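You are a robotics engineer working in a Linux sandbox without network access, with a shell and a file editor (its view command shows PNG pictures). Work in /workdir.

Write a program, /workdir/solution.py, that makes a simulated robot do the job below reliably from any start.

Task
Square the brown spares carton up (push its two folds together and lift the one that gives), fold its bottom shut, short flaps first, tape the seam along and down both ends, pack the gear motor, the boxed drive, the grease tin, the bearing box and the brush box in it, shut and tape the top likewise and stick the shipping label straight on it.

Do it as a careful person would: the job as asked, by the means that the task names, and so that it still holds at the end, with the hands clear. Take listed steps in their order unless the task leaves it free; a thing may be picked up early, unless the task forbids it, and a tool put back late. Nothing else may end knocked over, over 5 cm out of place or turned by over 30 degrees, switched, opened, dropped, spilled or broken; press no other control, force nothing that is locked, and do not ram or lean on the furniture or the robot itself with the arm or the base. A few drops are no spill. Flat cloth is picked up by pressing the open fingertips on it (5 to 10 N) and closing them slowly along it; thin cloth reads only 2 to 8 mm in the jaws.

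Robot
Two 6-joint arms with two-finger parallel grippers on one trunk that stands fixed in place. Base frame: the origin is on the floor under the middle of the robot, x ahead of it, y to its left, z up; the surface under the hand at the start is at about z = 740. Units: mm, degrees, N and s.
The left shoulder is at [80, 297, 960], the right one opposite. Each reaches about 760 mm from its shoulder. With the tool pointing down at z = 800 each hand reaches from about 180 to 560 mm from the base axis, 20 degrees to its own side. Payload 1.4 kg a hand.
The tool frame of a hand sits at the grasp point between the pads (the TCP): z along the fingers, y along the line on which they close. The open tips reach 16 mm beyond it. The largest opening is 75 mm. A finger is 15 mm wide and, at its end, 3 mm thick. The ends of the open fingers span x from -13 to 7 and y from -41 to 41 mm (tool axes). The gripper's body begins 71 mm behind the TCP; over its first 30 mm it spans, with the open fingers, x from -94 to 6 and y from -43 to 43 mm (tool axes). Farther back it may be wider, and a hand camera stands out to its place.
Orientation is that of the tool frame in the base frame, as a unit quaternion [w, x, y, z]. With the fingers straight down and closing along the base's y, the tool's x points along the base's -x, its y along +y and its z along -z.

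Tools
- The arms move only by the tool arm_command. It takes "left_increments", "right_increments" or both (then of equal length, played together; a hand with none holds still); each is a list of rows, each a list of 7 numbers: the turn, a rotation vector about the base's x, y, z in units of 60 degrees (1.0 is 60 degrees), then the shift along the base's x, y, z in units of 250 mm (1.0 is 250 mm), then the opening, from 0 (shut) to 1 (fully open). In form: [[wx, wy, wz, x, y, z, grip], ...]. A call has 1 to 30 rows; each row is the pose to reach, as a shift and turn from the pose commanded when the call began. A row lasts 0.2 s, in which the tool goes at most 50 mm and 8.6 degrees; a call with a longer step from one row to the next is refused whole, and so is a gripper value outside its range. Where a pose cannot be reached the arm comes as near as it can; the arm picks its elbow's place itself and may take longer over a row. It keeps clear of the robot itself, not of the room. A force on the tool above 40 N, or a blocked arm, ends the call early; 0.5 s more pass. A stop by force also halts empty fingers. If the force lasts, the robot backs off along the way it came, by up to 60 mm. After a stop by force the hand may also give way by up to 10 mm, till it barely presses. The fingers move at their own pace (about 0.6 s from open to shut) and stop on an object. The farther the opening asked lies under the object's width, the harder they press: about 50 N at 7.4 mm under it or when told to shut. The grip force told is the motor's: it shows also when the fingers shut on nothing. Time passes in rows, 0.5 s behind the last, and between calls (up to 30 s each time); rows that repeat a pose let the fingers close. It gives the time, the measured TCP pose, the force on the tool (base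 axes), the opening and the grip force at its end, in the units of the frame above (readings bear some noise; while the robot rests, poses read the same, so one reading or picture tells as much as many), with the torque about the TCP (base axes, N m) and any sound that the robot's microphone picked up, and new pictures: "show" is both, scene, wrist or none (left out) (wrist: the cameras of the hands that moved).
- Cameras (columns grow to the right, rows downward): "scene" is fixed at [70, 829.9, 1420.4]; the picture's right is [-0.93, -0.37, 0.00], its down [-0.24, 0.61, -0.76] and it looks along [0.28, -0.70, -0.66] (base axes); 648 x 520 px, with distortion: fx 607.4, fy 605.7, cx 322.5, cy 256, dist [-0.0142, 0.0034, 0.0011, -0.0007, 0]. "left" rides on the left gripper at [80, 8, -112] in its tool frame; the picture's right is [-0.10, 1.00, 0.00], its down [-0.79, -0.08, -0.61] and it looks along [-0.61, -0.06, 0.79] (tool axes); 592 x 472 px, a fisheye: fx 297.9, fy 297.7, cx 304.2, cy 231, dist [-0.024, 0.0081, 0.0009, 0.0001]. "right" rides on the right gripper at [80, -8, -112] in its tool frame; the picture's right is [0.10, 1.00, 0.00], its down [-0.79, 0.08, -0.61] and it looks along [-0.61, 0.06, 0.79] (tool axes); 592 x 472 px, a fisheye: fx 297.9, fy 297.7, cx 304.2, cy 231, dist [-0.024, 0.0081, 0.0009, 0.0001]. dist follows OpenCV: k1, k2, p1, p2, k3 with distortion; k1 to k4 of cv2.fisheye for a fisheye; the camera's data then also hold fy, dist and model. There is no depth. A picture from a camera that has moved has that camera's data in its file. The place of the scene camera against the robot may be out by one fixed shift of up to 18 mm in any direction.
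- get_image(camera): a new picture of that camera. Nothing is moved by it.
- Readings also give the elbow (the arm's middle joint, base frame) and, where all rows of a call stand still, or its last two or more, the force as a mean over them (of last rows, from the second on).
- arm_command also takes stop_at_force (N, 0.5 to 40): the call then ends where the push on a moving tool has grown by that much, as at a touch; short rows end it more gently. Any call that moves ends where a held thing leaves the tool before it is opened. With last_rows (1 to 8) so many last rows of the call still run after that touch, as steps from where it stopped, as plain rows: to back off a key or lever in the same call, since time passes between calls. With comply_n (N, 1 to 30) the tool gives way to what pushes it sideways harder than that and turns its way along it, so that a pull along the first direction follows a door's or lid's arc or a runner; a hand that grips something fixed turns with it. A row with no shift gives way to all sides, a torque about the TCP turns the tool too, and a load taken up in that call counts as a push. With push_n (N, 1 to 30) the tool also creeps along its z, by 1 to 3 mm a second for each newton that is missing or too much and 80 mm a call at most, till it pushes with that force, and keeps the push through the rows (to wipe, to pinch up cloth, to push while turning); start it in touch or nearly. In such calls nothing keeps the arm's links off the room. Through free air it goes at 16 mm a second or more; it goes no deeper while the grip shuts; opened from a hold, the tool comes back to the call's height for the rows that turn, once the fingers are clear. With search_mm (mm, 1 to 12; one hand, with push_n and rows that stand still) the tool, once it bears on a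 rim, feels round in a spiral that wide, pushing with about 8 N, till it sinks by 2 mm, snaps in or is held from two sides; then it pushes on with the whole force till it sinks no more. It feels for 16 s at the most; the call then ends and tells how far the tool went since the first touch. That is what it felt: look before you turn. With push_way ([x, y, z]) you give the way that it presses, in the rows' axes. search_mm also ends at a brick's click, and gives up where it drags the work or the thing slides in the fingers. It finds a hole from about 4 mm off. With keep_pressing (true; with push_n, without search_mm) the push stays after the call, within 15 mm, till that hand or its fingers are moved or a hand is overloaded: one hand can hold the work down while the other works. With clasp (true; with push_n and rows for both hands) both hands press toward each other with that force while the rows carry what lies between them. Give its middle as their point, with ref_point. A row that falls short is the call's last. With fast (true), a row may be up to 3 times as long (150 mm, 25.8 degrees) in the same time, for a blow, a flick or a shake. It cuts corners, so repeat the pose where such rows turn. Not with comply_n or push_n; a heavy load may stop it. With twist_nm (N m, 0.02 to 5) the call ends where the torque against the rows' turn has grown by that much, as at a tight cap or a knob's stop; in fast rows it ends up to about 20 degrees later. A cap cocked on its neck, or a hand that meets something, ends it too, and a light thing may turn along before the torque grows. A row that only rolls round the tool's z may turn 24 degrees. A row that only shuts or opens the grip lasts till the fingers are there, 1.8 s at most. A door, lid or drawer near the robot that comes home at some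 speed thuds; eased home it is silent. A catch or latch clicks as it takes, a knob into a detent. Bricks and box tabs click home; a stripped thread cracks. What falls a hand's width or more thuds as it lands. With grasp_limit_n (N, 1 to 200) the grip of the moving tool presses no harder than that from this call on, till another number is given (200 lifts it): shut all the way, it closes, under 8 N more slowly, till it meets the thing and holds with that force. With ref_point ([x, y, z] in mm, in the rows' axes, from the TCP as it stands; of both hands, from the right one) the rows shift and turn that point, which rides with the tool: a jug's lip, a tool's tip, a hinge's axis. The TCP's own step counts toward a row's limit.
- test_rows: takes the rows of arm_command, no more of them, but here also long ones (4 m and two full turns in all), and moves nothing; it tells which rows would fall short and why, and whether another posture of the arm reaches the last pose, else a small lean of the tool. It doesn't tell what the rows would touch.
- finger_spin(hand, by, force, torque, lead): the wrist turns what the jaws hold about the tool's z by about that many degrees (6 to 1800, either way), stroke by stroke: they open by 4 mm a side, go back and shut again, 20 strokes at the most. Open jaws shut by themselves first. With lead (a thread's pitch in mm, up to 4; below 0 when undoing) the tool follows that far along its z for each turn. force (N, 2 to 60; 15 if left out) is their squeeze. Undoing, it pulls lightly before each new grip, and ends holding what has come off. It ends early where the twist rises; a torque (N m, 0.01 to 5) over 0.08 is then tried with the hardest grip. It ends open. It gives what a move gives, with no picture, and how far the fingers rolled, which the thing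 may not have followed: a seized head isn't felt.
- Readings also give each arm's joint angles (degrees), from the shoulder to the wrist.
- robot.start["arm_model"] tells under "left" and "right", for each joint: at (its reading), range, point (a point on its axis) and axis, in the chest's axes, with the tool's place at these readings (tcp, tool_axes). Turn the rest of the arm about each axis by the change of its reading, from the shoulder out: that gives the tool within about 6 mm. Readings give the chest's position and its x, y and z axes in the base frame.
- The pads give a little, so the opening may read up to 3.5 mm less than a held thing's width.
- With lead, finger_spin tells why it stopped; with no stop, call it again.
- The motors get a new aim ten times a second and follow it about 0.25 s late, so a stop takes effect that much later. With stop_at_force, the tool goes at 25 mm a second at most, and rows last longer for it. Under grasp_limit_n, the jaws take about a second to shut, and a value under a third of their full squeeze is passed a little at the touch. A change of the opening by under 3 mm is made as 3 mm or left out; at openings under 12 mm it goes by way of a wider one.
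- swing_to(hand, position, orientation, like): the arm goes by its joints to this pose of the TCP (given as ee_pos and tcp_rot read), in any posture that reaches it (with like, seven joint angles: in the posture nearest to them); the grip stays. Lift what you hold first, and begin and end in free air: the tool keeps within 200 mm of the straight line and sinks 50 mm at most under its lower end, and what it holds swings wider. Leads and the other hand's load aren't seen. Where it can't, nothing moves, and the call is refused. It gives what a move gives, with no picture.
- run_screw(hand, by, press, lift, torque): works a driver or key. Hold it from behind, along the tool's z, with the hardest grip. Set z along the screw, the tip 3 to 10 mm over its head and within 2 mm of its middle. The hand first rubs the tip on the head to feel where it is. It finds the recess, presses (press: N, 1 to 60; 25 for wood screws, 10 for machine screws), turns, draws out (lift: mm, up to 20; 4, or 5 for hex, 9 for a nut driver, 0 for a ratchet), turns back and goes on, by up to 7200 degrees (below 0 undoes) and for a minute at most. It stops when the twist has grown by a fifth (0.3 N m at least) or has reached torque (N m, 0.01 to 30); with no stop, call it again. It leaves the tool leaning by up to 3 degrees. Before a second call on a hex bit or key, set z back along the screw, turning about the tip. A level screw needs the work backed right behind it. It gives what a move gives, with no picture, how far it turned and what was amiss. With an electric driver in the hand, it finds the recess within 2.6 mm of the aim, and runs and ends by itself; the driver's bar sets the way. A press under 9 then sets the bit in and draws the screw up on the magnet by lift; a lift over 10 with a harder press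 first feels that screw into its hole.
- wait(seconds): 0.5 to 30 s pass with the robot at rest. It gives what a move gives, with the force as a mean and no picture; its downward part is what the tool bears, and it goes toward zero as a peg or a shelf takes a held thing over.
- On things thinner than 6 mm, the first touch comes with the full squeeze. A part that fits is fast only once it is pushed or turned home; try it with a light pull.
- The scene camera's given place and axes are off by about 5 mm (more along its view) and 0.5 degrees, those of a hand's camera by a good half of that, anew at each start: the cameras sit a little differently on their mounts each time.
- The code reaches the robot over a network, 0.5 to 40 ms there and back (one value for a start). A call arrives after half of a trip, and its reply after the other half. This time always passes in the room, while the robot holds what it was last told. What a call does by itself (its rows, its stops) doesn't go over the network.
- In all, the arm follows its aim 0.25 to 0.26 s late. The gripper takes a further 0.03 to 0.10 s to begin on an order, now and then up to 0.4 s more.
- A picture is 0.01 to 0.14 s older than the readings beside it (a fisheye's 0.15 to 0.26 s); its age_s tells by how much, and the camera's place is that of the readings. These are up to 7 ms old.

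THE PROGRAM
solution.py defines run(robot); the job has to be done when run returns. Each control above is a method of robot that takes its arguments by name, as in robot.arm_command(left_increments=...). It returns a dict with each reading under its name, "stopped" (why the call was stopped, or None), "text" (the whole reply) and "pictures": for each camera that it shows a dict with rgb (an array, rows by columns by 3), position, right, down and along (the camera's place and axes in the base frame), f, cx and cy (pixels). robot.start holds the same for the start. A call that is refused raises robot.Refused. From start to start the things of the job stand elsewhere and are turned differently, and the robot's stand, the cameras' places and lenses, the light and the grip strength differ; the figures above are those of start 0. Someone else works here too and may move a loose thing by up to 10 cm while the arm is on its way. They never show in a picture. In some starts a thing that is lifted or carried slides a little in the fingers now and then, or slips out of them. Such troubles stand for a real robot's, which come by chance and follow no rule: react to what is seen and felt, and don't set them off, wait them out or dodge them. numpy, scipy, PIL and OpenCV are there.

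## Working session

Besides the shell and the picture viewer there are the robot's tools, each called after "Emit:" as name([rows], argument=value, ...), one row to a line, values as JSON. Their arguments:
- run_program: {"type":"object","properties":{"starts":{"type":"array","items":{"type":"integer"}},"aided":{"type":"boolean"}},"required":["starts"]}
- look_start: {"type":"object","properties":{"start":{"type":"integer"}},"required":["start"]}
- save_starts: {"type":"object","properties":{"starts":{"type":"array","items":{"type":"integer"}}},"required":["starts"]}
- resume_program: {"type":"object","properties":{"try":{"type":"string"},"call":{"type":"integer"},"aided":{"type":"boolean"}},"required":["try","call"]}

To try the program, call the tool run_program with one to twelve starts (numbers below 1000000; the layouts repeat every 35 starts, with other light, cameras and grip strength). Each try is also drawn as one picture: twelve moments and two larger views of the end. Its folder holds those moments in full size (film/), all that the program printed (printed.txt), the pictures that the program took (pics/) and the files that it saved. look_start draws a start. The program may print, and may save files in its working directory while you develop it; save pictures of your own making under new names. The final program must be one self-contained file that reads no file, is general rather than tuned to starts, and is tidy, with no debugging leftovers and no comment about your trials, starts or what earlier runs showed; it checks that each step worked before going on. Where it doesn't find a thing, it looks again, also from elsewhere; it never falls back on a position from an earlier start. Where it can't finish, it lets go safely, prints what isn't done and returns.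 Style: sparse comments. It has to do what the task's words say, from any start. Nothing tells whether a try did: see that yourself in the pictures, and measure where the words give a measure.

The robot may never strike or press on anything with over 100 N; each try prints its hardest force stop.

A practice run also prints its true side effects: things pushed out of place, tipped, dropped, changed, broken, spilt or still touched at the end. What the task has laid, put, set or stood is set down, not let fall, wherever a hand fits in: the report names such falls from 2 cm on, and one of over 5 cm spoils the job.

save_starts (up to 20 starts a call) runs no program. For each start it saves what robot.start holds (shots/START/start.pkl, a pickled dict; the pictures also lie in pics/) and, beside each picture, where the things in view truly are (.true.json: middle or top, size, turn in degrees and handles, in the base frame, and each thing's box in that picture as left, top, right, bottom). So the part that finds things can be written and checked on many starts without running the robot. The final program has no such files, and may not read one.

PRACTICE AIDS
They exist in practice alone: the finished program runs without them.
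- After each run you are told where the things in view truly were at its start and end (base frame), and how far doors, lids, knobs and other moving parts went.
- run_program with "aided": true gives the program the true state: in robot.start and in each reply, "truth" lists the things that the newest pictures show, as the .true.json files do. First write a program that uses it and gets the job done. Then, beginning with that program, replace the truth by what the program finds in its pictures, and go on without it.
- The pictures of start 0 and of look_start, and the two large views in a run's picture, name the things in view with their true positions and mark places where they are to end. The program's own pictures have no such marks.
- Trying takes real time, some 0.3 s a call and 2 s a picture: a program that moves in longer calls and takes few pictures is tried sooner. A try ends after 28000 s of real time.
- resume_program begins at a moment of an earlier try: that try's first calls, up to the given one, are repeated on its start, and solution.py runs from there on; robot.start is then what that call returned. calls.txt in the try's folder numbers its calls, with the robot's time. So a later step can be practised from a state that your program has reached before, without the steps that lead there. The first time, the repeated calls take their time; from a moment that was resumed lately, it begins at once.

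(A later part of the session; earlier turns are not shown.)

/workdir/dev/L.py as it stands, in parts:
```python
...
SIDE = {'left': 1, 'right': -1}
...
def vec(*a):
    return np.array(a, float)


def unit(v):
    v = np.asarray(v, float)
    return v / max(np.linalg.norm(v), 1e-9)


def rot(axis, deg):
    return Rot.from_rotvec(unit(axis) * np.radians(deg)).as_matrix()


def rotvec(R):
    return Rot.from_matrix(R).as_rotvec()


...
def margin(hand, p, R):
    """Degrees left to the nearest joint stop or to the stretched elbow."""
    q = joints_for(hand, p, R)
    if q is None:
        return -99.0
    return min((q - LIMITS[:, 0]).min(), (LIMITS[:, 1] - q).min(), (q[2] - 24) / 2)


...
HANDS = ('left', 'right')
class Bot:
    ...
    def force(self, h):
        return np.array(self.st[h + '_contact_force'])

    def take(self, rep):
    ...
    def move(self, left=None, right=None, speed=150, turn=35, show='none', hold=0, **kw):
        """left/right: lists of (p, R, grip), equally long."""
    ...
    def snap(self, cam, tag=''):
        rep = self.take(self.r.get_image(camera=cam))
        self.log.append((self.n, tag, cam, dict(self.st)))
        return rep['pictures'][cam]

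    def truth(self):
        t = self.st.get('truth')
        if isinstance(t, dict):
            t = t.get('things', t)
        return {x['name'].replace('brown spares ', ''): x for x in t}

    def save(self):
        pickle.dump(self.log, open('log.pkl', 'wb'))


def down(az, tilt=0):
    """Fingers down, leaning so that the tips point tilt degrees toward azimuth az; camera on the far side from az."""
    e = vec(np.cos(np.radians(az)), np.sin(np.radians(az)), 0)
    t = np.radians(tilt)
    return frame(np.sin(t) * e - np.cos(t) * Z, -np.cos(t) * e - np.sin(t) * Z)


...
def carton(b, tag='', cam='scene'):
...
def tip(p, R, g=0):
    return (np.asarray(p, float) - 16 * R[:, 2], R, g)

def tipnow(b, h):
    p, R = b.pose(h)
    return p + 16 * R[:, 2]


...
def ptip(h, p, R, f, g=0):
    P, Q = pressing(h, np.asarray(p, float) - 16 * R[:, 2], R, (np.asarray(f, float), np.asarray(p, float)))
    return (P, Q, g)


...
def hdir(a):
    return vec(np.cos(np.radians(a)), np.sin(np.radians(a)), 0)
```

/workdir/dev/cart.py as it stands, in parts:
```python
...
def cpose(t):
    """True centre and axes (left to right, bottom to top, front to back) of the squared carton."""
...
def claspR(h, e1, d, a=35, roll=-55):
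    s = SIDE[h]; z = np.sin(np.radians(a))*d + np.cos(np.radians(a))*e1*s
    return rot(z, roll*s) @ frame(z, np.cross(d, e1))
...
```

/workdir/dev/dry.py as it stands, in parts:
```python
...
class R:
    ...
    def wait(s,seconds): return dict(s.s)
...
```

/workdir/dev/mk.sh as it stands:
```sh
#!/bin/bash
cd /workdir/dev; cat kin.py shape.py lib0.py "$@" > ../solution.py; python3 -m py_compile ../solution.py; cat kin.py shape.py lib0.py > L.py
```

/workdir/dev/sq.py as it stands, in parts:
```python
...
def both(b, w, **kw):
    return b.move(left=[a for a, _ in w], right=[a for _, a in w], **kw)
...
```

View /tmp/m.png

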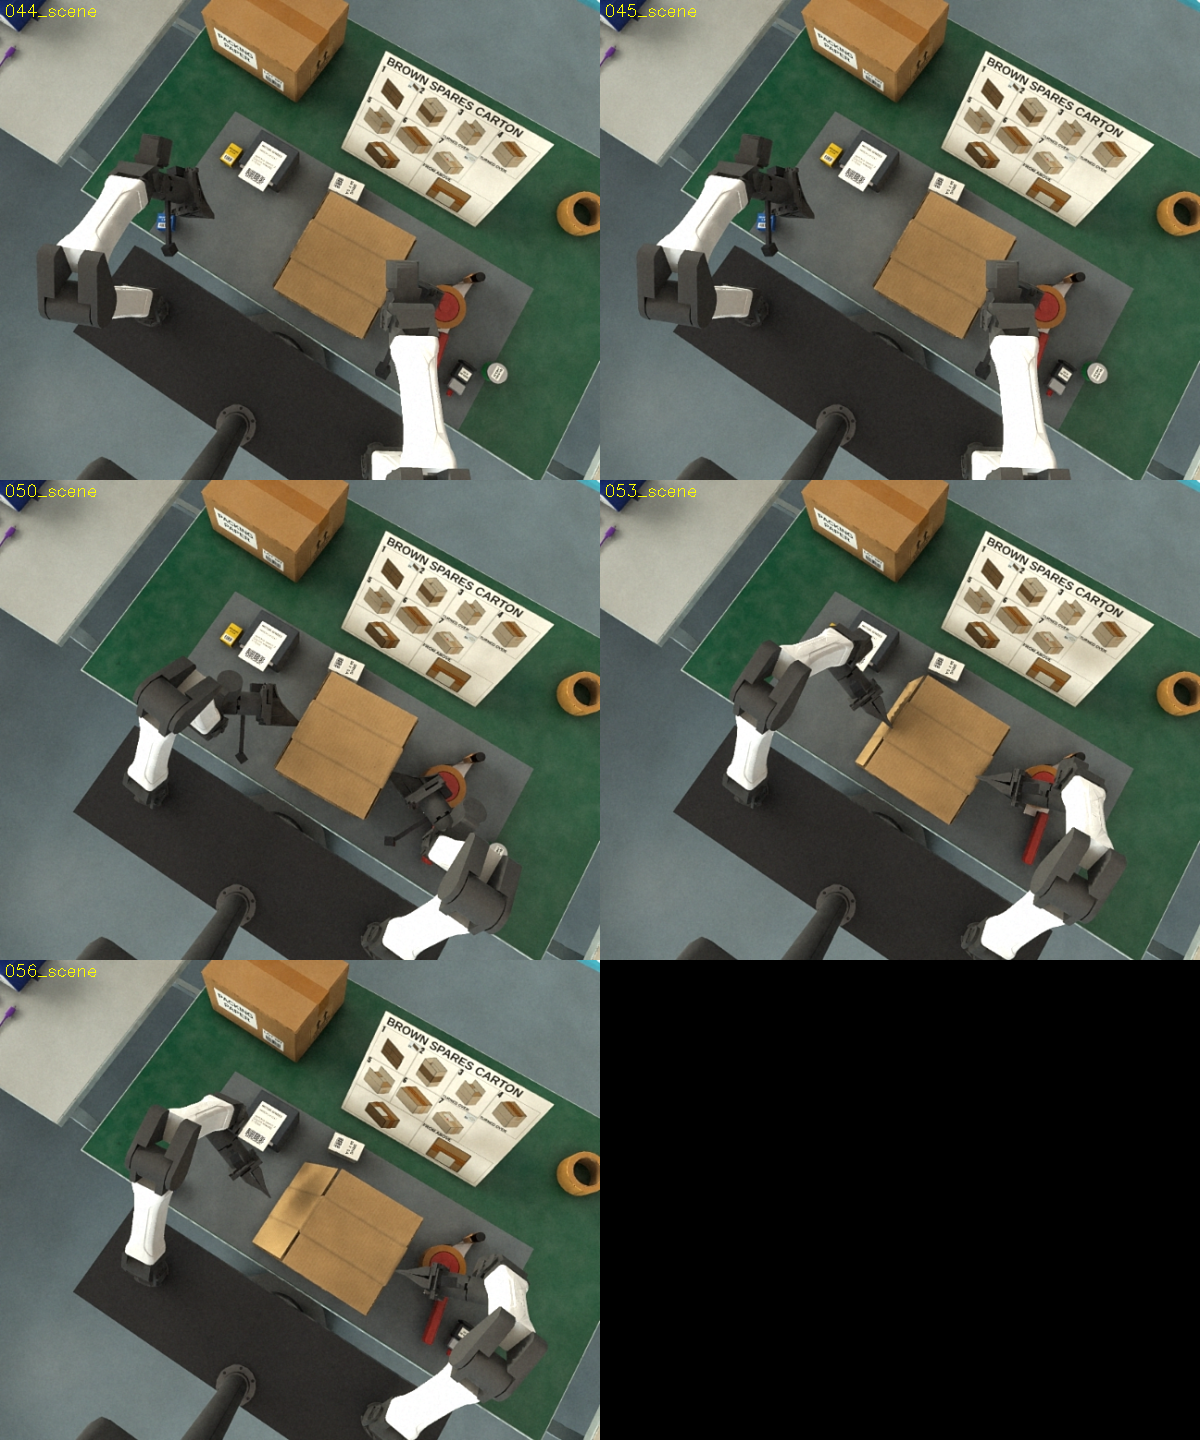

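```bash
cd /workdir/dev; tail -12 ../runs/025_start5/calls.txt; cat > e11.py <<'EOF'
def state(b, tag=''):
    t = carton(b, tag); c, A = cpose(t)
    L, R = tipnow(b,'left'), tipnow(b,'right')
    print('     c', np.round(c), 'rv', np.round(np.degrees(rotvec(A @ rot(Z,90)))), 'L', np.round((L-c)@A), 'R', np.round((R-c)@A), b.force('left'), b.force('right'))
def run(robot):
    b = Bot(robot)
    c, A = cpose(carton(b))
    e1 = unit(A[:,0]*[1,1,0]); dest = c; e2 = e1; g = 0; F = 5
    b.move(right=[tip(vec(380,-230,960), down(0,20))])
    def at(f, z, push, out=0, back=0):
        e = unit(e1 + (e2 - e1) * f); d = rot(-e, 30 + 90*f) @ np.cross(Z, e)
        m = c + (dest - c) * f; m[2] = z
        return tuple(ptip(h, m - SIDE[h]*(118.5 + out)*e, claspR(h, e, d), SIDE[h]*push*e, g) for h in HANDS)
    z0 = c[2]
    both(b, [at(0, z0 + 90, 0, 40), at(0, z0, 0, 20)])
    both(b, [at(0, z0, 0, 3), at(0, z0, F)], speed=40, hold=1); state(b)
    for f, z in ((0, z0+10), (0, z0+25), (.1, z0+45), (.2, z0+65), (.4, z0+80), (.6, z0+80)):
        both(b, [at(f, z, F)], speed=60, turn=25); state(b)
    b.save()
EOF
./mk.sh sq.py cart.py e11.py
```

```text
33 85.5 s wait
34 85.5 s get_image
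35 85.5 s get_image
36 86.9 s arm_command
37 90.4 s arm_command
38 92.3 s arm_command
39 92.3 s get_image
40 97.4 s arm_command
41 97.4 s get_image
42 98.5 s arm_command
43 100.3 s arm_command
44 100.3 s get_image
```

Emit:
resume_program(try="024_start5", call=34, aided=true)

```text
start 5: the program ran to its end; ended at 99 s after 17 calls; force stops 0; side effects: none; picture: runs/026_start5/film.png
truly, at the start (base frame, mm): brown spares carton middle [385.0, 80.0, 742.0], turned -90.0 degrees; gear motor middle [311.0, -405.0, 760.0], turned -94.0 degrees; brown spares carton inside top [340.0, 80.0, 823.0], turned -90.0 degrees; boxed drive middle [587.0, 87.0, 756.0], turned -173.0 degrees; grease tin middle [374.0, -472.0, 760.0], turned 178.0 degrees; bearing box middle [252.0, 440.0, 754.0], turned -60.0 degrees; brush box middle [502.0, 400.0, 751.0], turned -91.0 degrees; shipping label middle [505.0, 295.0, 815.0], turned -90.0 degrees; label feeder middle [531.0, 295.0, 777.0], turned -90.0 degrees; brown spares carton left wall middle [385.0, 115.0, 748.0], turned to 2.0 degrees (shut 90.0, open 0.0); red tape gun middle [409.0, -296.0, 769.0], turned 10.0 degrees; brown spares carton left bottom flap middle [298.0, 115.0, 748.0], turned to 0.0 degrees (shut 90.0, open 0.0); brown spares carton left top flap middle [472.0, 115.0, 748.0], turned to 0.0 degrees (shut 90.0, open 0.0); brown spares carton front bottom flap middle [294.0, 80.0, 742.0], turned to 0.0 degrees (shut 90.0, open 0.0); brown spares carton front top flap middle [476.0, 80.0, 742.0], turned to 0.0 degrees (shut 90.0, open 0.0); brown spares carton right bottom flap middle [298.0, -115.0, 745.0], turned to -0.0 degrees (shut 90.0, open 0.0)
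truly, at the end (base frame, mm): brown spares carton middle [377.0, -10.0, 742.0], turned -87.0 degrees; gear motor middle [311.0, -405.0, 760.0], turned -94.0 degrees; boxed drive middle [587.0, 87.0, 756.0], turned -173.0 degrees; grease tin middle [374.0, -472.0, 760.0], turned 178.0 degrees; bearing box middle [252.0, 440.0, 754.0], turned -60.0 degrees; brush box middle [502.0, 400.0, 751.0], turned -91.0 degrees; shipping label middle [505.0, 295.0, 815.0], turned -90.0 degrees; brown spares carton left wall middle [370.0, 104.0, 824.0], turned to 87.5 degrees (shut 90.0, open 0.0); brown spares carton right wall middle [383.0, -130.0, 824.0], turned to 87.5 degrees (shut 90.0, open 0.0); brown spares carton back wall middle [377.0, -16.0, 905.0], turned to 92.5 degrees (shut 90.0, open 0.0); brown spares carton right top flap middle [471.0, -125.0, 823.0], turned to -0.0 degrees (shut 90.0, open 0.0); brown spares carton left top flap middle [457.0, 109.0, 824.0], turned to 0.0 degrees (shut 90.0, open 0.0); brown spares carton left bottom flap middle [283.0, 99.0, 824.0], turned to 0.0 degrees (shut 90.0, open 0.0); brown spares carton right bottom flap middle [296.0, -135.0, 823.0], turned to -0.0 degrees (shut 90.0, open 0.0); brown spares carton back top flap middle [468.0, -11.0, 905.0], turned to 0.0 degrees (shut 90.0, open 0.0); brown spares carton back bottom flap middle [286.0, -21.0, 905.0], turned to 0.1 degrees (shut 90.0, open 0.0)
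truly, parts that move: brown spares carton left wall turns from 90 (shut) to 0 (open) degrees: 2 at the start, 2 to 90.7 on the way, 87.5 at the end; brown spares carton left bottom flap turns from 90 (shut) to 0 (open) degrees: 0 at the start, 0 to 0 on the way, 0 at the end; brown spares carton left top flap turns from 90 (shut) to 0 (open) degrees: 0 at the start, 0 to 0 on the way, 0 at the end; brown spares carton front bottom flap turns from 90 (shut) to 0 (open) degrees: 0 at the start, 0 to 0 on the way, 0 at the end; brown spares carton front top flap turns from 90 (shut) to 0 (open) degrees: 0 at the start, 0 to 0 on the way, 0 at the end; brown spares carton right bottom flap turns from 90 (shut) to 0 (open) degrees: -0 at the start, -0 to -0 on the way, -0 at the end; brown spares carton right wall turns from 90 (shut) to 0 (open) degrees: 90.7 at the start, 86.5 to 90.7 on the way, 87.5 at the end; brown spares carton right top flap turns from 90 (shut) to 0 (open) degrees: -0 at the start, -0 to -0 on the way, -0 at the end
   CARTON  c=[389.0, -17.0, 742.0] yaw=-87.0 tilt=0 bbf=0 btf=0 bw=89 lbf=0 lw=90 rbf=0 rtf=0 rw=90
   CARTON  c=[388.0, -17.0, 742.0] yaw=-88.0 tilt=0 bbf=0 bw=90 lbf=0 ltf=0 lw=89 rbf=0 rtf=0 rw=89
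     c [388. -17. 824.] rv [ 0. -0.  2.] L [-119.   -3.    4.] R [117.  -1.   4.] [0.  5.1 1. ] [ 1.  -4.1  0.6]
   CARTON  c=[387.0, -13.0, 748.0] yaw=-88.0 tilt=1 bbf=0 bw=92 lbf=0 ltf=0 lw=87 rbf=0 rtf=0 rw=87
     c [388. -17. 830.] rv [1. 1. 2.] L [-119.   -2.    3.] R [117.  -1.   5.] [ 0.2  5.  -2.3] [ 0.8 -5.9 -1.5]
   CARTON  c=[388.0, -12.0, 763.0] yaw=-88.0 tilt=1 bbf=0 bw=92 lbf=0 ltf=0 lw=87 rbf=0 rtf=0 rw=87
     c [389. -17. 845.] rv [1. 1. 2.] L [-119.   -2.    3.] R [117.  -1.   5.] [-0.4  4.3 -3.1] [ 0.3 -4.4 -1.5]
   CARTON  c=[376.0, -11.0, 742.0] yaw=-87.0 tilt=0 bbf=0 btf=0 bw=93 lbf=0 ltf=0 lw=86 rbf=0 rtf=0 rw=86
     c [376. -16. 823.] rv [ 1. -0.  3.] L [-118.   11.   46.] R [119.  10.  46.] [-0.2  4.5 -1.6] [ 0.7 -4.9 -0.7]
   CARTON  c=[376.0, -10.0, 742.0] yaw=-87.0 tilt=0 bbf=0 btf=0 bw=93 lbf=0 ltf=0 lw=86 rbf=0 rtf=0 rw=86
     c [377. -15. 823.] rv [1. 0. 3.] L [-117.   10.   65.] R [120.   8.  66.] [-1.   2.1 -2.2] [ 0.2 -3.9 -1.3]
   CARTON  c=[377.0, -10.0, 742.0] yaw=-87.0 tilt=0 bbf=0 btf=0 bw=92 lbf=0 ltf=0 lw=87 rbf=0 rtf=0 rw=87
     c [377. -14. 824.] rv [ 1. -0.  3.] L [-109.    8.   88.] R [112.   5.  87.] [-0.7  0.9 -1.1] [ 1.8 -0.6  0.4]
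   CARTON  c=[377.0, -10.0, 742.0] yaw=-87.0 tilt=0 bbf=0 btf=0 bw=92 lbf=0 ltf=0 lw=87 rbf=0 rtf=0 rw=87
     c [377. -14. 824.] rv [ 1. -0.  3.] L [-108.    9.   88.] R [111.   6.  90.] [-1.2  0.   0. ] [-2.8  1.4  0.5]
```

```bash
cd /workdir/dev; python3 - <<'EOF'
s=open('e11.py').read()
s=s.replace("F = 5","F = 9").replace("((0, z0+10), (0, z0+25), (.1, z0+45), (.2, z0+65), (.4, z0+80), (.6, z0+80))","((0, z0+25), (0, z0+45), (0, z0+80), (.05, z0+80), (.2, z0+80), (.5, z0+80), (1, z0+80))")
s=s.replace("t = carton(b, tag); c, A = cpose(t)","b.snap('scene'); t = b.truth(); c, A = cpose(t); w = [v['now'] for k, v in t.items() if k.endswith('t wall')][:1]")
s=s.replace("print('     c',","print(tag, w, 'c',")
open('e11.py','w').write(s)
EOF
./mk.sh sq.py cart.py e11.py
```

```text
(no output)
```

Emit:
resume_program(try="024_start5", call=34, aided=true)

```text
start 5: the program ran to its end; ended at 102 s after 19 calls; force stops 0; side effects: none; picture: runs/027_start5/film.png
truly, at the start (base frame, mm): brown spares carton middle [385.0, 80.0, 742.0], turned -90.0 degrees; gear motor middle [311.0, -405.0, 760.0], turned -94.0 degrees; brown spares carton inside top [340.0, 80.0, 823.0], turned -90.0 degrees; boxed drive middle [587.0, 87.0, 756.0], turned -173.0 degrees; grease tin middle [374.0, -472.0, 760.0], turned 178.0 degrees; bearing box middle [252.0, 440.0, 754.0], turned -60.0 degrees; brush box middle [502.0, 400.0, 751.0], turned -91.0 degrees; shipping label middle [505.0, 295.0, 815.0], turned -90.0 degrees; label feeder middle [531.0, 295.0, 777.0], turned -90.0 degrees; brown spares carton left wall middle [385.0, 115.0, 748.0], turned to 2.0 degrees (shut 90.0, open 0.0); red tape gun middle [409.0, -296.0, 769.0],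 turned 10.0 degrees; brown spares carton left bottom flap middle [298.0, 115.0, 748.0], turned to 0.0 degrees (shut 90.0, open 0.0); brown spares carton left top flap middle [472.0, 115.0, 748.0], turned to 0.0 degrees (shut 90.0, open 0.0); brown spares carton front bottom flap middle [294.0, 80.0, 742.0], turned to 0.0 degrees (shut 90.0, open 0.0); brown spares carton front top flap middle [476.0, 80.0, 742.0], turned to 0.0 degrees (shut 90.0, open 0.0); brown spares carton right bottom flap middle [298.0, -115.0, 745.0], turned to -0.0 degrees (shut 90.0, open 0.0)
truly, at the end (base frame, mm): brown spares carton middle [365.0, 50.0, 742.0], turned -96.0 degrees; gear motor middle [311.0, -405.0, 760.0], turned -94.0 degrees; brown spares carton inside top [320.0, 54.0, 823.0], turned -96.0 degrees; boxed drive middle [587.0, 87.0, 756.0], turned -173.0 degrees; grease tin middle [374.0, -472.0, 760.0], turned 178.0 degrees; bearing box middle [252.0, 440.0, 754.0], turned -60.0 degrees; brush box middle [502.0, 400.0, 751.0], turned -91.0 degrees; shipping label middle [505.0, 295.0, 815.0], turned -90.0 degrees; brown spares carton back wall middle [360.0, 4.0, 899.0], turned to 106.6 degrees (shut 90.0, open 0.0); brown spares carton left wall middle [374.0, 143.0, 821.0], turned to 73.4 degrees (shut 90.0, open 0.0); brown spares carton right top flap middle [437.0, -98.0, 820.0], turned to -0.0 degrees (shut 90.0, open 0.0); brown spares carton back top flap middle [451.0, -5.0, 899.0], turned to 0.3 degrees (shut 90.0, open 0.0); brown spares carton right wall middle [350.0, -89.0, 820.0], turned to 73.4 degrees (shut 90.0, open 0.0); brown spares carton left top flap middle [461.0, 134.0, 821.0], turned to 0.0 degrees (shut 90.0, open 0.0); brown spares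 carton back bottom flap middle [269.0, 14.0, 899.0], turned to 0.2 degrees (shut 90.0, open 0.0); brown spares carton left bottom flap middle [287.0, 152.0, 821.0], turned to 0.0 degrees (shut 90.0, open 0.0)
truly, parts that move: brown spares carton left wall turns from 90 (shut) to 0 (open) degrees: 2 at the start, 2 to 90.7 on the way, 73.4 at the end; brown spares carton left bottom flap turns from 90 (shut) to 0 (open) degrees: 0 at the start, 0 to 0 on the way, 0 at the end; brown spares carton left top flap turns from 90 (shut) to 0 (open) degrees: 0 at the start, 0 to 0 on the way, 0 at the end; brown spares carton front bottom flap turns from 90 (shut) to 0 (open) degrees: 0 at the start, 0 to 0 on the way, 0 at the end; brown spares carton front top flap turns from 90 (shut) to 0 (open) degrees: 0 at the start, 0 to 0 on the way, 0 at the end; brown spares carton right bottom flap turns from 90 (shut) to 0 (open) degrees: -0 at the start, -0 to -0 on the way, -0 at the end; brown spares carton right wall turns from 90 (shut) to 0 (open) degrees: 90.7 at the start, 73.4 to 90.7 on the way, 73.4 at the end; brown spares carton right top flap turns from 90 (shut) to 0 (open) degrees: -0 at the start, -0 to -0 on the way, -0 at the end
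   CARTON  c=[389.0, -17.0, 742.0] yaw=-87.0 tilt=0 bbf=0 btf=0 bw=89 lbf=0 lw=90 rbf=0 rtf=0 rw=90
 [88.4] c [389. -17. 824.] rv [ 1. -0.  3.] L [-118.   -2.    4.] R [116.  -2.   4.] [0.3 9.2 1.1] [ 0.6 -7.9 -0.2]
 [79.2] c [389. -18. 844.] rv [3. 0. 3.] L [-118.   -2.    1.] R [116.  -2.   9.] [ 0.2  8.  -2.3] [ 0.9 -8.9 -1.4]
 [78.1] c [388. -18. 864.] rv [3. 1. 3.] L [-118.   -1.    1.] R [115.  -2.   9.] [ 0.   9.1 -3.2] [ 0.7 -8.5 -2.1]
 [77.9] c [385. -18. 897.] rv [3. 2. 3.] L [-119.   -1.    1.] R [115.  -2.  10.] [ 0.1  8.6 -2.3] [ 1.3 -8.7 -2.3]
 [73.4] c [367.  19. 821.] rv [ 5. -3. -3.] L [-79.   6.  85.] R [134.  25.  94.] [-0.9  0.1  0.2] [ 0.  -0.3 -1. ]
 [73.4] c [362.  23. 818.] rv [ 5. -1. -6.] L [-72.   3.  92.] R [129.  30. 105.] [-0.5  0.5 -1.8] [-1.   0.5  0.9]
 [73.4] c [362.  23. 818.] rv [ 5. -1. -6.] L [-72.   7.  94.] R [129.  37. 108.] [0.  0.4 0. ] [-2.5  1.7  0.5]
 [73.4] c [362.  23. 818.] rv [ 5. -1. -6.] L [-72.  14.  93.] R [128.  47. 108.] [-3.3  0.2  0.8] [-0.2 -0.7  1.4]
```

```bash
cd /workdir/dev; python3 - <<'EOF'
s=open('e11.py').read()
s=s.replace("m - SIDE[h]*(118.5 + out)*e,","m - SIDE[h]*((118.5 + out)*e + 10*(rot(-e, 90*f) @ Z)),")
i=s.index("    for f, z in")
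s=s[:i]+'''    both(b, [at(0, z0+70, F)], speed=60); state(b)
    b.take(robot.wait(seconds=6)); state(b, 'waited')
    for f in (.02, .05, .1, .2, .4):
        both(b, [at(f, z0+70, F)], speed=60, turn=4); state(b)
    b.save()
'''
open('e11.py','w').write(s)
EOF
./mk.sh sq.py cart.py e11.py
```

```text
(no output)
```

Emit:
resume_program(try="024_start5", call=34, aided=true)

```text
start 5: the program ran to its end; ended at 113 s after 19 calls; force stops 0; side effects: so carton back is still touched; picture: runs/028_start5/film.png
truly, at the start (base frame, mm): brown spares carton middle [385.0, 80.0, 742.0], turned -90.0 degrees; gear motor middle [311.0, -405.0, 760.0], turned -94.0 degrees; brown spares carton inside top [340.0, 80.0, 823.0], turned -90.0 degrees; boxed drive middle [587.0, 87.0, 756.0], turned -173.0 degrees; grease tin middle [374.0, -472.0, 760.0], turned 178.0 degrees; bearing box middle [252.0, 440.0, 754.0], turned -60.0 degrees; brush box middle [502.0, 400.0, 751.0], turned -91.0 degrees; shipping label middle [505.0, 295.0, 815.0], turned -90.0 degrees; label feeder middle [531.0, 295.0, 777.0], turned -90.0 degrees; brown spares carton left wall middle [385.0, 115.0, 748.0], turned to 2.0 degrees (shut 90.0, open 0.0); red tape gun middle [409.0, -296.0, 769.0], turned 10.0 degrees; brown spares carton left bottom flap middle [298.0, 115.0, 748.0], turned to 0.0 degrees (shut 90.0, open 0.0); brown spares carton left top flap middle [472.0, 115.0, 748.0], turned to 0.0 degrees (shut 90.0, open 0.0); brown spares carton front bottom flap middle [294.0, 80.0, 742.0], turned to 0.0 degrees (shut 90.0, open 0.0); brown spares carton front top flap middle [476.0, 80.0, 742.0], turned to 0.0 degrees (shut 90.0, open 0.0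); brown spares carton right bottom flap middle [298.0, -115.0, 745.0], turned to -0.0 degrees (shut 90.0, open 0.0)
truly, at the end (base frame, mm): brown spares carton middle [375.0, -68.0, 742.0], turned -91.0 degrees; gear motor middle [311.0, -405.0, 760.0], turned -94.0 degrees; brown spares carton inside top [331.0, -67.0, 823.0], turned -91.0 degrees; boxed drive middle [587.0, 87.0, 756.0], turned -173.0 degrees; grease tin middle [374.0, -472.0, 760.0], turned 178.0 degrees; bearing box middle [252.0, 440.0, 754.0], turned -60.0 degrees; brush box middle [502.0, 400.0, 751.0], turned -91.0 degrees; shipping label middle [505.0, 295.0, 815.0], turned -90.0 degrees; brown spares carton back wall middle [375.0, -66.0, 905.0], turned to 89.3 degrees (shut 90.0, open 0.0); brown spares carton left wall middle [378.0, 50.0, 824.0], turned to 90.7 degrees (shut 90.0, open 0.0); brown spares carton back top flap middle [467.0, -68.0, 905.0], turned to 0.1 degrees (shut 90.0, open 0.0); brown spares carton right wall middle [373.0, -184.0, 824.0], turned to 90.7 degrees (shut 90.0, open 0.0); brown spares carton left bottom flap middle [290.0, 52.0, 824.0], turned to 0.0 degrees (shut 90.0, open 0.0); brown spares carton back bottom flap middle [284.0, -64.0, 905.0], turned to 0.2 degrees (shut 90.0, open 0.0); brown spares carton right top flap middle [460.0, -186.0, 824.0], turned to 0.0 degrees (shut 90.0, open 0.0); brown spares carton left top flap middle [465.0, 48.0, 824.0], turned to -0.0 degrees (shut 90.0, open 0.0)
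truly, parts that move: brown spares carton left wall turns from 90 (shut) to 0 (open) degrees: 2 at the start, 2 to 114.9 on the way, 90.7 at the end; brown spares carton left bottom flap turns from 90 (shut) to 0 (open) degrees: 0 at the start, 0 to 0 on the way, 0 at the end; brown spares carton left top flap turns from 90 (shut) to 0 (open) degrees: 0 at the start, 0 to 0 on the way, -0 at the end; brown spares carton front bottom flap turns from 90 (shut) to 0 (open) degrees: 0 at the start, 0 to 0.2 on the way, 0.2 at the end; brown spares carton front top flap turns from 90 (shut) to 0 (open) degrees: 0 at the start, 0 to 0 on the way, 0 at the end; brown spares carton right bottom flap turns from 90 (shut) to 0 (open) degrees: -0 at the start, -0 to -0 on the way, 0 at the end; brown spares carton right wall turns from 90 (shut) to 0 (open) degrees: 90.7 at the start, 90.7 to 114.9 on the way, 90.7 at the end; brown spares carton right top flap turns from 90 (shut) to 0 (open) degrees: -0 at the start, -0 to -0 on the way, 0 at the end
   CARTON  c=[389.0, -17.0, 742.0] yaw=-87.0 tilt=0 bbf=0 btf=0 bw=89 lbf=0 lw=90 rbf=0 rtf=0 rw=90
 [109.6] c [386. -19. 823.] rv [-6.  1.  3.] L [-117.   -3.    6.] R [113.  -2.   2.] [0.1 6.6 0.4] [ 0.9 -5.1 -0.7]
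 [114.2] c [382. -16. 885.] rv [-7. 19.  1.] L [-113.   -4.   10.] R [115.  -1.   6.] [ 0.3  6.8 -3.5] [ 2.  -8.7 -1.5]
waited [114.9] c [382. -15. 885.] rv [-7. 21.  1.] L [-113.   -4.   10.] R [115.  -1.   6.] [ 0.1  6.7 -1.5] [ 0.4 -7.4 -1.2]
 [114.9] c [381. -15. 885.] rv [-8. 25.  1.] L [-113.   -5.   10.] R [115.  -2.   6.] [-0.1  5.5 -1.2] [-0.8 -5.2  0.4]
 [112.1] c [378. -28. 838.] rv [ 2. -1. -2.] L [-122.  -12.   40.] R [92.  9. 73.] [-0.4  3.3 -1.8] [-0.1 -1.1 -0.2]
 [90.7] c [375. -67. 824.] rv [-0.  0. -1.] L [-153.  -11.   72.] R [51.  3. 87.] [0.3 0.4 0. ] [ 0.6 -0.6 -0.1]
 [90.7] c [375. -67. 824.] rv [-0.  0. -1.] L [-153.  -11.   73.] R [50.  6. 90.] [-0.5 -0.7 -0.4] [-0.9  0.3  0.2]
 [90.7] c [375. -67. 824.] rv [-0.  0. -1.] L [-152.  -10.   77.] R [49. 13. 92.] [-0.7  0.5 -0.5] [ 0.5 -0.3 -0.8]
```

```bash
cd /workdir/dev; cat >> cart.py <<'EOF'
def state(b, tag=''):
    b.snap('scene'); t = b.truth(); c, A = cpose(t); w = [v['now'] for k, v in t.items() if k.endswith('t wall')][:1]
    L, R = tipnow(b,'left'), tipnow(b,'right')
    fl = ' '.join('%s=%d' % (''.join(w[0] for w in k.split()[1:3]), v['now']) for k, v in sorted(t.items()) if 'flap' in k and abs(v['now']) > 1)
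    print(tag, w, fl, 'c', np.round(c), 'e1', np.round(A[:,0],2), 'e2', np.round(A[:,1],2), 'L', np.round((L-c)@A), 'R', np.round((R-c)@A), np.round(b.force('left')), np.round(b.force('right')))
    return c, A
EOF
cat > e11.py <<'EOF'
def run(robot):
    b = Bot(robot)
    c, A = cpose(carton(b))
    e = unit(A[:,0]*[1,1,0]); n = np.cross(Z, e); F = 4.5
    b.move(right=[tip(vec(380,-230,960), down(0,20))])
    d = rot(-e, 70) @ n
    def at(dx, z, push, out=0):
        m = c + dx * n; m[2] = z
        return tuple(ptip(h, m - SIDE[h]*((118.5 + out)*e + 3*Z), claspR(h, e, d, 45, -40), SIDE[h]*push*e, 0) for h in HANDS)
    z0 = c[2]
    both(b, [at(-32, z0 + 90, 0, 40), at(-32, z0, 0, 20)])
    both(b, [at(-32, z0, 0, 3), at(-32, z0, F)], speed=40, hold=1); state(b)
    for dx, z in ((-32, 860), (-25, 900), (-15, 920), (0, 930), (10, 925), (-40, 925), (10, 925), (-40, 925), (-20, 915), (-20, 903)):
        both(b, [at(dx, z, F)], speed=50); state(b)
    both(b, [at(-20, 903, 0, 3), at(-20, 903, 0, 50)], speed=60); state(b)
    b.save()
EOF
./mk.sh sq.py cart.py e11.py
```

```text
(no output)
```

Emit:
resume_program(try="024_start5", call=34, aided=true)

```text
start 5: the program ran to its end; ended at 106 s after 27 calls; force stops 0; side effects: none; picture: runs/029_start5/film.png
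truly, at the start (base frame, mm): brown spares carton middle [385.0, 80.0, 742.0], turned -90.0 degrees; gear motor middle [311.0, -405.0, 760.0], turned -94.0 degrees; brown spares carton inside top [340.0, 80.0, 823.0], turned -90.0 degrees; boxed drive middle [587.0, 87.0, 756.0], turned -173.0 degrees; grease tin middle [374.0, -472.0, 760.0], turned 178.0 degrees; bearing box middle [252.0, 440.0, 754.0], turned -60.0 degrees; brush box middle [502.0, 400.0, 751.0], turned -91.0 degrees; shipping label middle [505.0, 295.0, 815.0], turned -90.0 degrees; label feeder middle [531.0, 295.0, 777.0], turned -90.0 degrees; brown spares carton left wall middle [385.0, 115.0, 748.0], turned to 2.0 degrees (shut 90.0, open 0.0); red tape gun middle [409.0, -296.0, 769.0], turned 10.0 degrees; brown spares carton left bottom flap middle [298.0, 115.0, 748.0], turned to 0.0 degrees (shut 90.0, open 0.0); brown spares carton left top flap middle [472.0, 115.0, 748.0], turned to 0.0 degrees (shut 90.0, open 0.0); brown spares carton front bottom flap middle [294.0, 80.0, 742.0], turned to 0.0 degrees (shut 90.0, open 0.0); brown spares carton front top flap middle [476.0, 80.0, 742.0], turned to 0.0 degrees (shut 90.0, open 0.0); brown spares carton right bottom flap middle [298.0, -115.0, 745.0], turned to -0.0 degrees (shut 90.0, open 0.0)
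truly, at the end (base frame, mm): brown spares carton middle [390.0, -37.0, 742.0], turned -86.0 degrees; gear motor middle [311.0, -405.0, 760.0], turned -94.0 degrees; boxed drive middle [587.0, 87.0, 756.0], turned -173.0 degrees; grease tin middle [374.0, -472.0, 760.0], turned 178.0 degrees; bearing box middle [252.0, 440.0, 754.0], turned -60.0 degrees; brush box middle [502.0, 400.0, 751.0], turned -91.0 degrees; shipping label middle [505.0, 295.0, 815.0], turned -90.0 degrees; brown spares carton right wall middle [398.0, -160.0, 823.0], turned to 85.2 degrees (shut 90.0, open 0.0); brown spares carton right bottom flap middle [310.0, -166.0, 823.0], turned to -0.0 degrees (shut 90.0, open 0.0); brown spares carton left wall middle [383.0, 73.0, 824.0], turned to 85.2 degrees (shut 90.0, open 0.0); brown spares carton left bottom flap middle [296.0, 67.0, 824.0], turned to 0.0 degrees (shut 90.0, open 0.0); brown spares carton back wall middle [391.0, -50.0, 905.0], turned to 94.8 degrees (shut 90.0, open 0.0); brown spares carton right top flap middle [485.0, -155.0, 823.0], turned to -0.0 degrees (shut 90.0, open 0.0); brown spares carton back bottom flap middle [300.0, -56.0, 905.0], turned to 0.0 degrees (shut 90.0, open 0.0); brown spares carton left top flap middle [470.0, 79.0, 824.0], turned to 0.0 degrees (shut 90.0, open 0.0); red tape gun middle [409.0, -296.0, 769.0], turned 10.0 degrees
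truly, parts that move: brown spares carton left wall turns from 90 (shut) to 0 (open) degrees: 2 at the start, 2 to 102.5 on the way, 85.2 at the end; brown spares carton left bottom flap turns from 90 (shut) to 0 (open) degrees: 0 at the start, 0 to 0 on the way, 0 at the end; brown spares carton left top flap turns from 90 (shut) to 0 (open) degrees: 0 at the start, 0 to 0 on the way, 0 at the end; brown spares carton front bottom flap turns from 90 (shut) to 0 (open) degrees: 0 at the start, 0 to 0.2 on the way, 0.2 at the end; brown spares carton front top flap turns from 90 (shut) to 0 (open) degrees: 0 at the start, 0 to 0 on the way, 0 at the end; brown spares carton right bottom flap turns from 90 (shut) to 0 (open) degrees: -0 at the start, -0 to -0 on the way, -0 at the end; brown spares carton right wall turns from 90 (shut) to 0 (open) degrees: 90.7 at the start, 85.2 to 102.5 on the way, 85.2 at the end; brown spares carton right top flap turns from 90 (shut) to 0 (open) degrees: -0 at the start, -0 to -0 on the way, -0 at the end
   CARTON  c=[389.0, -17.0, 742.0] yaw=-87.0 tilt=0 bbf=0 btf=0 bw=89 lbf=0 lw=90 rbf=0 rtf=0 rw=90
 [90.2]  c [389. -17. 824.] e1 [ 0.05 -1.    0.  ] e2 [1.   0.05 0.  ] L [-119.  -31.    3.] R [118. -33.   4.] [-0.  6.  1.] [ 1. -4. -0.]
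 [100.1]  c [387. -17. 837.] e1 [ 0.06 -1.   -0.07] e2 [ 1.    0.06 -0.  ] L [-120.  -31.   11.] R [113. -34.  34.] [ 0.  3. -3.] [ 0. -4. -0.]
 [102.5]  c [389. -26. 833.] e1 [ 0.06 -1.   -0.04] e2 [1.   0.06 0.  ] L [-128.  -26.   61.] R [100. -29.  76.] [-1.  2. -2.] [-0. -2.  0.]
 [91.0]  c [390. -35. 824.] e1 [ 0.06 -1.    0.01] e2 [ 1.    0.06 -0.  ] L [-128.  -16.  101.] R [ 91. -22. 103.] [-0.  1. -1.] [-0. -0. -1.]
 [90.7]  c [390. -36. 824.] e1 [ 0.06 -1.    0.  ] e2 [1.   0.06 0.  ] L [-127.   -4.  115.] R [ 89.  -7. 115.] [-1. -1. -0.] [-1. -0. -1.]
 [90.7]  c [390. -36. 824.] e1 [ 0.06 -1.    0.  ] e2 [1.   0.06 0.  ] L [-127.    6.  109.] R [ 89.   2. 110.] [-2.  0. -1.] [-1.  0.  1.]
 [90.7]  c [390. -36. 824.] e1 [ 0.06 -1.    0.  ] e2 [1.   0.06 0.  ] L [-129.  -40.  110.] R [ 89. -46. 110.] [ 2.  1. -0.] [2. 1. 0.]
 [90.7]  c [390. -36. 824.] e1 [ 0.06 -1.    0.  ] e2 [1.   0.06 0.  ] L [-126.    6.  110.] R [ 88.   3. 111.] [-2.  0.  0.] [-1. -1.  0.]
 [90.7]  c [390. -36. 824.] e1 [ 0.06 -1.    0.  ] e2 [1.   0.06 0.  ] L [-130.  -40.  111.] R [ 89. -46. 109.] [2. 0. 1.] [ 2. -0.  0.]
 [90.7]  c [390. -36. 824.] e1 [ 0.06 -1.    0.  ] e2 [1.   0.06 0.  ] L [-129.  -24.  100.] R [ 88. -28. 100.] [0. 0. 1.] [ 0.  1. -0.]
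 [90.7]  c [390. -36. 824.] e1 [ 0.06 -1.    0.  ] e2 [1.   0.06 0.  ] L [-128.  -21.   91.] R [ 88. -25.  91.] [-1.  0. -0.] [-0. -1.  1.]
 [85.2]  c [390. -44. 823.] e1 [ 0.06 -1.   -0.02] e2 [ 1.    0.07 -0.  ] L [-198.  -18.   73.] R [137. -25.  86.] [-0.  0. -0.] [0. 0. 0.]
```

```bash
cd /workdir/dev; cat >> cart.py <<'EOF'
def tipped(pivot, yaw, phi, lift=0):
    """Middle and axes of the tube tipped by phi about its far edge."""
    e1 = hdir(yaw); A = rot(-e1, phi) @ np.column_stack([e1, np.cross(Z, e1), Z])
    return pivot + lift*Z - A @ vec(0, 131, -83.5), A
def flap_pinch(c, A, skew, roll, bend=0, depth=18, off=0):
    z = A @ rot(-X, bend) @ vec(-np.sin(np.radians(skew)), np.cos(np.radians(skew)), 0)
    y = A @ rot(-X, bend) @ Z * roll
    return c + A @ vec(off, -131, 81.7) + depth * (A @ rot(-X, bend) @ Y), np.column_stack([np.cross(y, z), y, z])
EOF
cat > s2.py <<'EOF'
from L import *
import itertools
for cx,cy in ((389,-17),(320,0),(500,60)):
  out=[]
  for h,skew,roll,yaw1,fx in itertools.product(HANDS,(-45,-30,-15,0,15,30,45),(1,-1),(-90,-120,-150),(330,400)):
    p0=vec(cx+131,cy,740); p1=vec(fx,0,740)-83.5*hdir(yaw1+90); m=[]
    for phi,f,bend in((0,0,35),(15,0,20),(31,0,0),(50,.5,0),(70,1,0),(90,1,0)):
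        c,A=tipped(p0+(p1-p0)*f,-90+(yaw1+90)*f,phi,10*(0<f<1))
        m.append(round(margin(h,*flap_pinch(c,A,skew,roll,bend))))
    out.append((min(m),h,skew,roll,yaw1,fx,m))
  out.sort(reverse=True)
  print(cx,cy)
  for y in (-90,-120,-150): print('  ',[o for o in out if o[4]==y][:2])
EOF
./mk.sh cart.py; python3 s2.py
```

```text
Traceback (most recent call last):
  File "/workdir/dev/s2.py", line 8, in <module>
    c,A=tipped(p0+(p1-p0)*f,-90+(yaw1+90)*f,phi,10*(0<f<1))
        ^^^^^^
NameError: name 'tipped' is not defined
```

```bash
cd /workdir/dev; sed -i 's/cat kin.py shape.py lib0.py > L.py/cat kin.py shape.py lib0.py sq.py cart.py > L.py/' mk.sh; ./mk.sh cart.py; python3 s2.py
```

```text
389 -17
   [(20, 'right', 30, -1, -90, 330, [23, 34, 46, 42, 37, 20]), (20, 'left', -30, 1, -90, 330, [31, 41, 49, 41, 37, 20])]
   [(23, 'right', 30, -1, -120, 330, [23, 34, 46, 36, 33, 31]), (19, 'right', 30, -1, -120, 400, [23, 34, 46, 34, 27, 19])]
   [(21, 'right', 30, -1, -150, 330, [23, 34, 46, 27, 21, 37]), (17, 'right', 30, -1, -150, 400, [23, 34, 46, 24, 17, 29])]
320 0
   [(20, 'right', 30, -1, -90, 330, [26, 34, 42, 43, 37, 20]), (20, 'left', -30, 1, -90, 330, [26, 34, 42, 43, 37, 20])]
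   [(26, 'right', 30, -1, -120, 330, [26, 34, 42, 37, 33, 31]), (19, 'right', 30, -1, -120, 400, [26, 34, 42, 35, 27, 19])]
   [(21, 'right', 30, -1, -150, 330, [26, 34, 42, 27, 21, 37]), (17, 'right', 30, -1, -150, 400, [26, 34, 42, 25, 17, 29])]
500 60
   [(29, 'right', 45, -1, -90, 330, [41, 48, 40, 41, 43, 29]), (21, 'left', -45, 1, -90, 330, [21, 36, 42, 45, 43, 29])]
   [(37, 'right', 45, -1, -120, 330, [41, 48, 40, 37, 43, 40]), (32, 'right', 45, -1, -120, 400, [41, 48, 40, 34, 38, 32])]
   [(29, 'right', 45, -1, -150, 330, [41, 48, 40, 29, 35, 46]), (26, 'right', 45, -1, -150, 400, [41, 48, 40, 26, 31, 40])]
```

```bash
cd /workdir/dev; cat >> cart.py <<'EOF'
def stand_up(b, c, A, dest, yaw1, W=1.5):
    yaw0 = np.degrees(np.arctan2(A[1,0], A[0,0]))
    p0 = c + 131*hdir(yaw0 + 90); p1 = dest - 83.5*hdir(yaw1 + 90); p0[2] = p1[2] = 740
    def at(phi, f, lift, bend, g, depth=18, dz=0):
        p, R = flap_pinch(*tipped(p0 + (p1-p0)*f, yaw0 + (yaw1-yaw0)*f, phi, lift), 30, -1, bend, depth)
        return p + dz*Z, R, g
    p, R, _ = at(0, 0, 0, 32, 1)
    b.move(right=[(p - 50*R[:,2] + 60*Z, R, .8), (p - 50*R[:,2], R, .8)]); b.move(right=[(p, R, .8)], speed=60); state(b, 'fork')
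    b.move(right=[at(0,0,0,32,.5), at(15,0,0,17,.35), at(31,0,0,0,.2)], speed=80); state(b, '31')
    b.move(right=[at(31,0,0,0,0)], hold=3); state(b, 'pinch'); print(b.st['right_opening'])
    b.move(right=[at(31,0,25,0,0), at(50,.5,25,0,0)], speed=80); state(b, '50')
    b.move(right=[at(70,1,25,0,0)], speed=80); state(b, '70')
    b.move(right=[at(70,1,0,0,0), at(80,1,0,0,0), at(90,1,0,0,0)], speed=50); state(b, '90')
    b.move(right=[at(90,1,0,0,.5)], hold=2); p, R = b.cmd['right']
    b.move(right=[(p - 50*R[:,2], R)]); return state(b, 'free')
EOF
cat > e11.py <<'EOF'
def run(robot):
    b = Bot(robot)
    c, A = cpose(carton(b))
    b.move(right=[tip(vec(330,-230,1000), down(30,30))])
    stand_up(b, c, A, vec(370,0,0), -150)
    b.save()
EOF
./mk.sh sq.py cart.py e11.py
```

```text
(no output)
```

Emit:
resume_program(try="024_start5", call=34, aided=true)

```text
start 5: the program ran to its end; ended at 108 s after 18 calls; force stops 0; side effects: none; picture: runs/030_start5/film.png
truly, at the start (base frame, mm): brown spares carton middle [385.0, 80.0, 742.0], turned -90.0 degrees; gear motor middle [311.0, -405.0, 760.0], turned -94.0 degrees; brown spares carton inside top [340.0, 80.0, 823.0], turned -90.0 degrees; boxed drive middle [587.0, 87.0, 756.0], turned -173.0 degrees; grease tin middle [374.0, -472.0, 760.0], turned 178.0 degrees; bearing box middle [252.0, 440.0, 754.0], turned -60.0 degrees; brush box middle [502.0, 400.0, 751.0], turned -91.0 degrees; shipping label middle [505.0, 295.0, 815.0], turned -90.0 degrees; label feeder middle [531.0, 295.0, 777.0], turned -90.0 degrees; brown spares carton left wall middle [385.0, 115.0, 748.0], turned to 2.0 degrees (shut 90.0, open 0.0); red tape gun middle [409.0, -296.0, 769.0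], turned 10.0 degrees; brown spares carton left bottom flap middle [298.0, 115.0, 748.0], turned to 0.0 degrees (shut 90.0, open 0.0); brown spares carton left top flap middle [472.0, 115.0, 748.0], turned to 0.0 degrees (shut 90.0, open 0.0); brown spares carton front bottom flap middle [294.0, 80.0, 742.0], turned to 0.0 degrees (shut 90.0, open 0.0); brown spares carton front top flap middle [476.0, 80.0, 742.0], turned to 0.0 degrees (shut 90.0, open 0.0); brown spares carton right bottom flap middle [298.0, -115.0, 745.0], turned to -0.0 degrees (shut 90.0, open 0.0)
truly, at the end (base frame, mm): brown spares carton middle [337.0, 79.0, 871.0], turned -151.0 degrees; gear motor middle [311.0, -405.0, 760.0], turned -94.0 degrees; brown spares carton inside top [377.0, 7.0, 916.0], turned -151.0 degrees; boxed drive middle [587.0, 87.0, 756.0], turned -173.0 degrees; grease tin middle [374.0, -472.0, 760.0], turned 178.0 degrees; bearing box middle [252.0, 440.0, 754.0], turned -60.0 degrees; brush box middle [502.0, 400.0, 751.0], turned -91.0 degrees; shipping label middle [505.0, 295.0, 815.0], turned -90.0 degrees; brown spares carton back bottom flap middle [415.0, -66.0, 963.0], turned to -1.2 degrees (shut 90.0, open 0.0); brown spares carton right bottom flap middle [274.0, -51.0, 959.0], turned to -0.0 degrees (shut 90.0, open 0.0); brown spares carton back wall middle [415.0, -66.0, 871.0], turned to 91.2 degrees (shut 90.0, open 0.0); brown spares carton front bottom flap middle [338.0, 78.0, 963.0], turned to 1.1 degrees (shut 90.0, open 0.0); brown spares carton left bottom flap middle [478.0, 64.0, 959.0], turned to 0.0 degrees (shut 90.0, open 0.0); brown spares carton right wall middle [274.0, -51.0, 871.0], turned to 88.8 degrees (shut 90.0, open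 0.0); brown spares carton left wall middle [478.0, 64.0, 871.0], turned to 88.8 degrees (shut 90.0, open 0.0); brown spares carton back top flap middle [415.0, -66.0, 780.0], turned to 0.0 degrees (shut 90.0, open 0.0)
truly, parts that move: brown spares carton left wall turns from 90 (shut) to 0 (open) degrees: 2 at the start, 2 to 90.9 on the way, 88.8 at the end; brown spares carton left bottom flap turns from 90 (shut) to 0 (open) degrees: 0 at the start, 0 to 0 on the way, 0 at the end; brown spares carton left top flap turns from 90 (shut) to 0 (open) degrees: 0 at the start, 0 to 0 on the way, 0 at the end; brown spares carton front bottom flap turns from 90 (shut) to 0 (open) degrees: 0 at the start, 0 to 1.2 on the way, 1.1 at the end; brown spares carton front top flap turns from 90 (shut) to 0 (open) degrees: 0 at the start, 0 to 0 on the way, 0 at the end; brown spares carton right bottom flap turns from 90 (shut) to 0 (open) degrees: -0 at the start, -0 to -0 on the way, -0 at the end; brown spares carton right wall turns from 90 (shut) to 0 (open) degrees: 90.7 at the start, 87.9 to 90.9 on the way, 88.8 at the end; brown spares carton right top flap turns from 90 (shut) to 0 (open) degrees: -0 at the start, -0 to -0 on the way, -0 at the end
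   CARTON  c=[389.0, -17.0, 742.0] yaw=-87.0 tilt=0 bbf=0 btf=0 bw=89 lbf=0 lw=90 rbf=0 rtf=0 rw=90
fork [90.9]  c [393. -14. 824.] e1 [ 0.03 -1.    0.01] e2 [ 1.    0.03 -0.  ] L [-316.  -64.   76.] R [  -4. -111.   68.] [ 0. -1. -0.] [-0. -2.  2.]
31 [89.4] bb=-1 fb=1 c [461.  -9. 867.] e1 [-0. -1. -0.] e2 [ 0.91 -0.   -0.41] L [-309. -142.  -32.] R [  -2. -105.   95.] [-1. -0.  0.] [-0. -1. -0.]
pinch [88.9] bb=-5 fb=1 c [459.  -8. 869.] e1 [ 0. -1.  0.] e2 [ 0.89  0.   -0.45] L [-309. -136.  -37.] R [  -1. -105.   96.] [ 1.  0. -0.] [-1.  0. -1.]
2.7
50 [87.9] bb=-1 fb=1 c [405.  39. 902.] e1 [-0.51 -0.86  0.05] e2 [ 0.53 -0.36 -0.77] L [-181. -136. -157.] R [  -0. -110.   86.] [ 0.  0. -0.] [-2. -3. -2.]
70 [87.9] bb=-1 fb=1 c [347.  38. 904.] e1 [-0.88 -0.47  0.07] e2 [ 0.12 -0.36 -0.92] L [-100.  -92. -227.] R [   1. -108.   83.] [-1. -0.  0.] [-0. -1. -2.]
90 [89.4] fb=1 c [378.   8. 875.] e1 [-0.88 -0.48  0.03] e2 [-0.03 -0.01 -1.  ] L [ -89.  -24. -285.] R [  -1. -106.   81.] [ 0. -0.  0.] [1. 1. 2.]
free [88.8] bb=-1 fb=1 c [376.   6. 871.] e1 [-0.87 -0.48  0.  ] e2 [-0. -0. -1.] L [ -94.  -27. -285.] R [  24. -139.   84.] [0. 0. 0.] [-2. -1. -2.]
```

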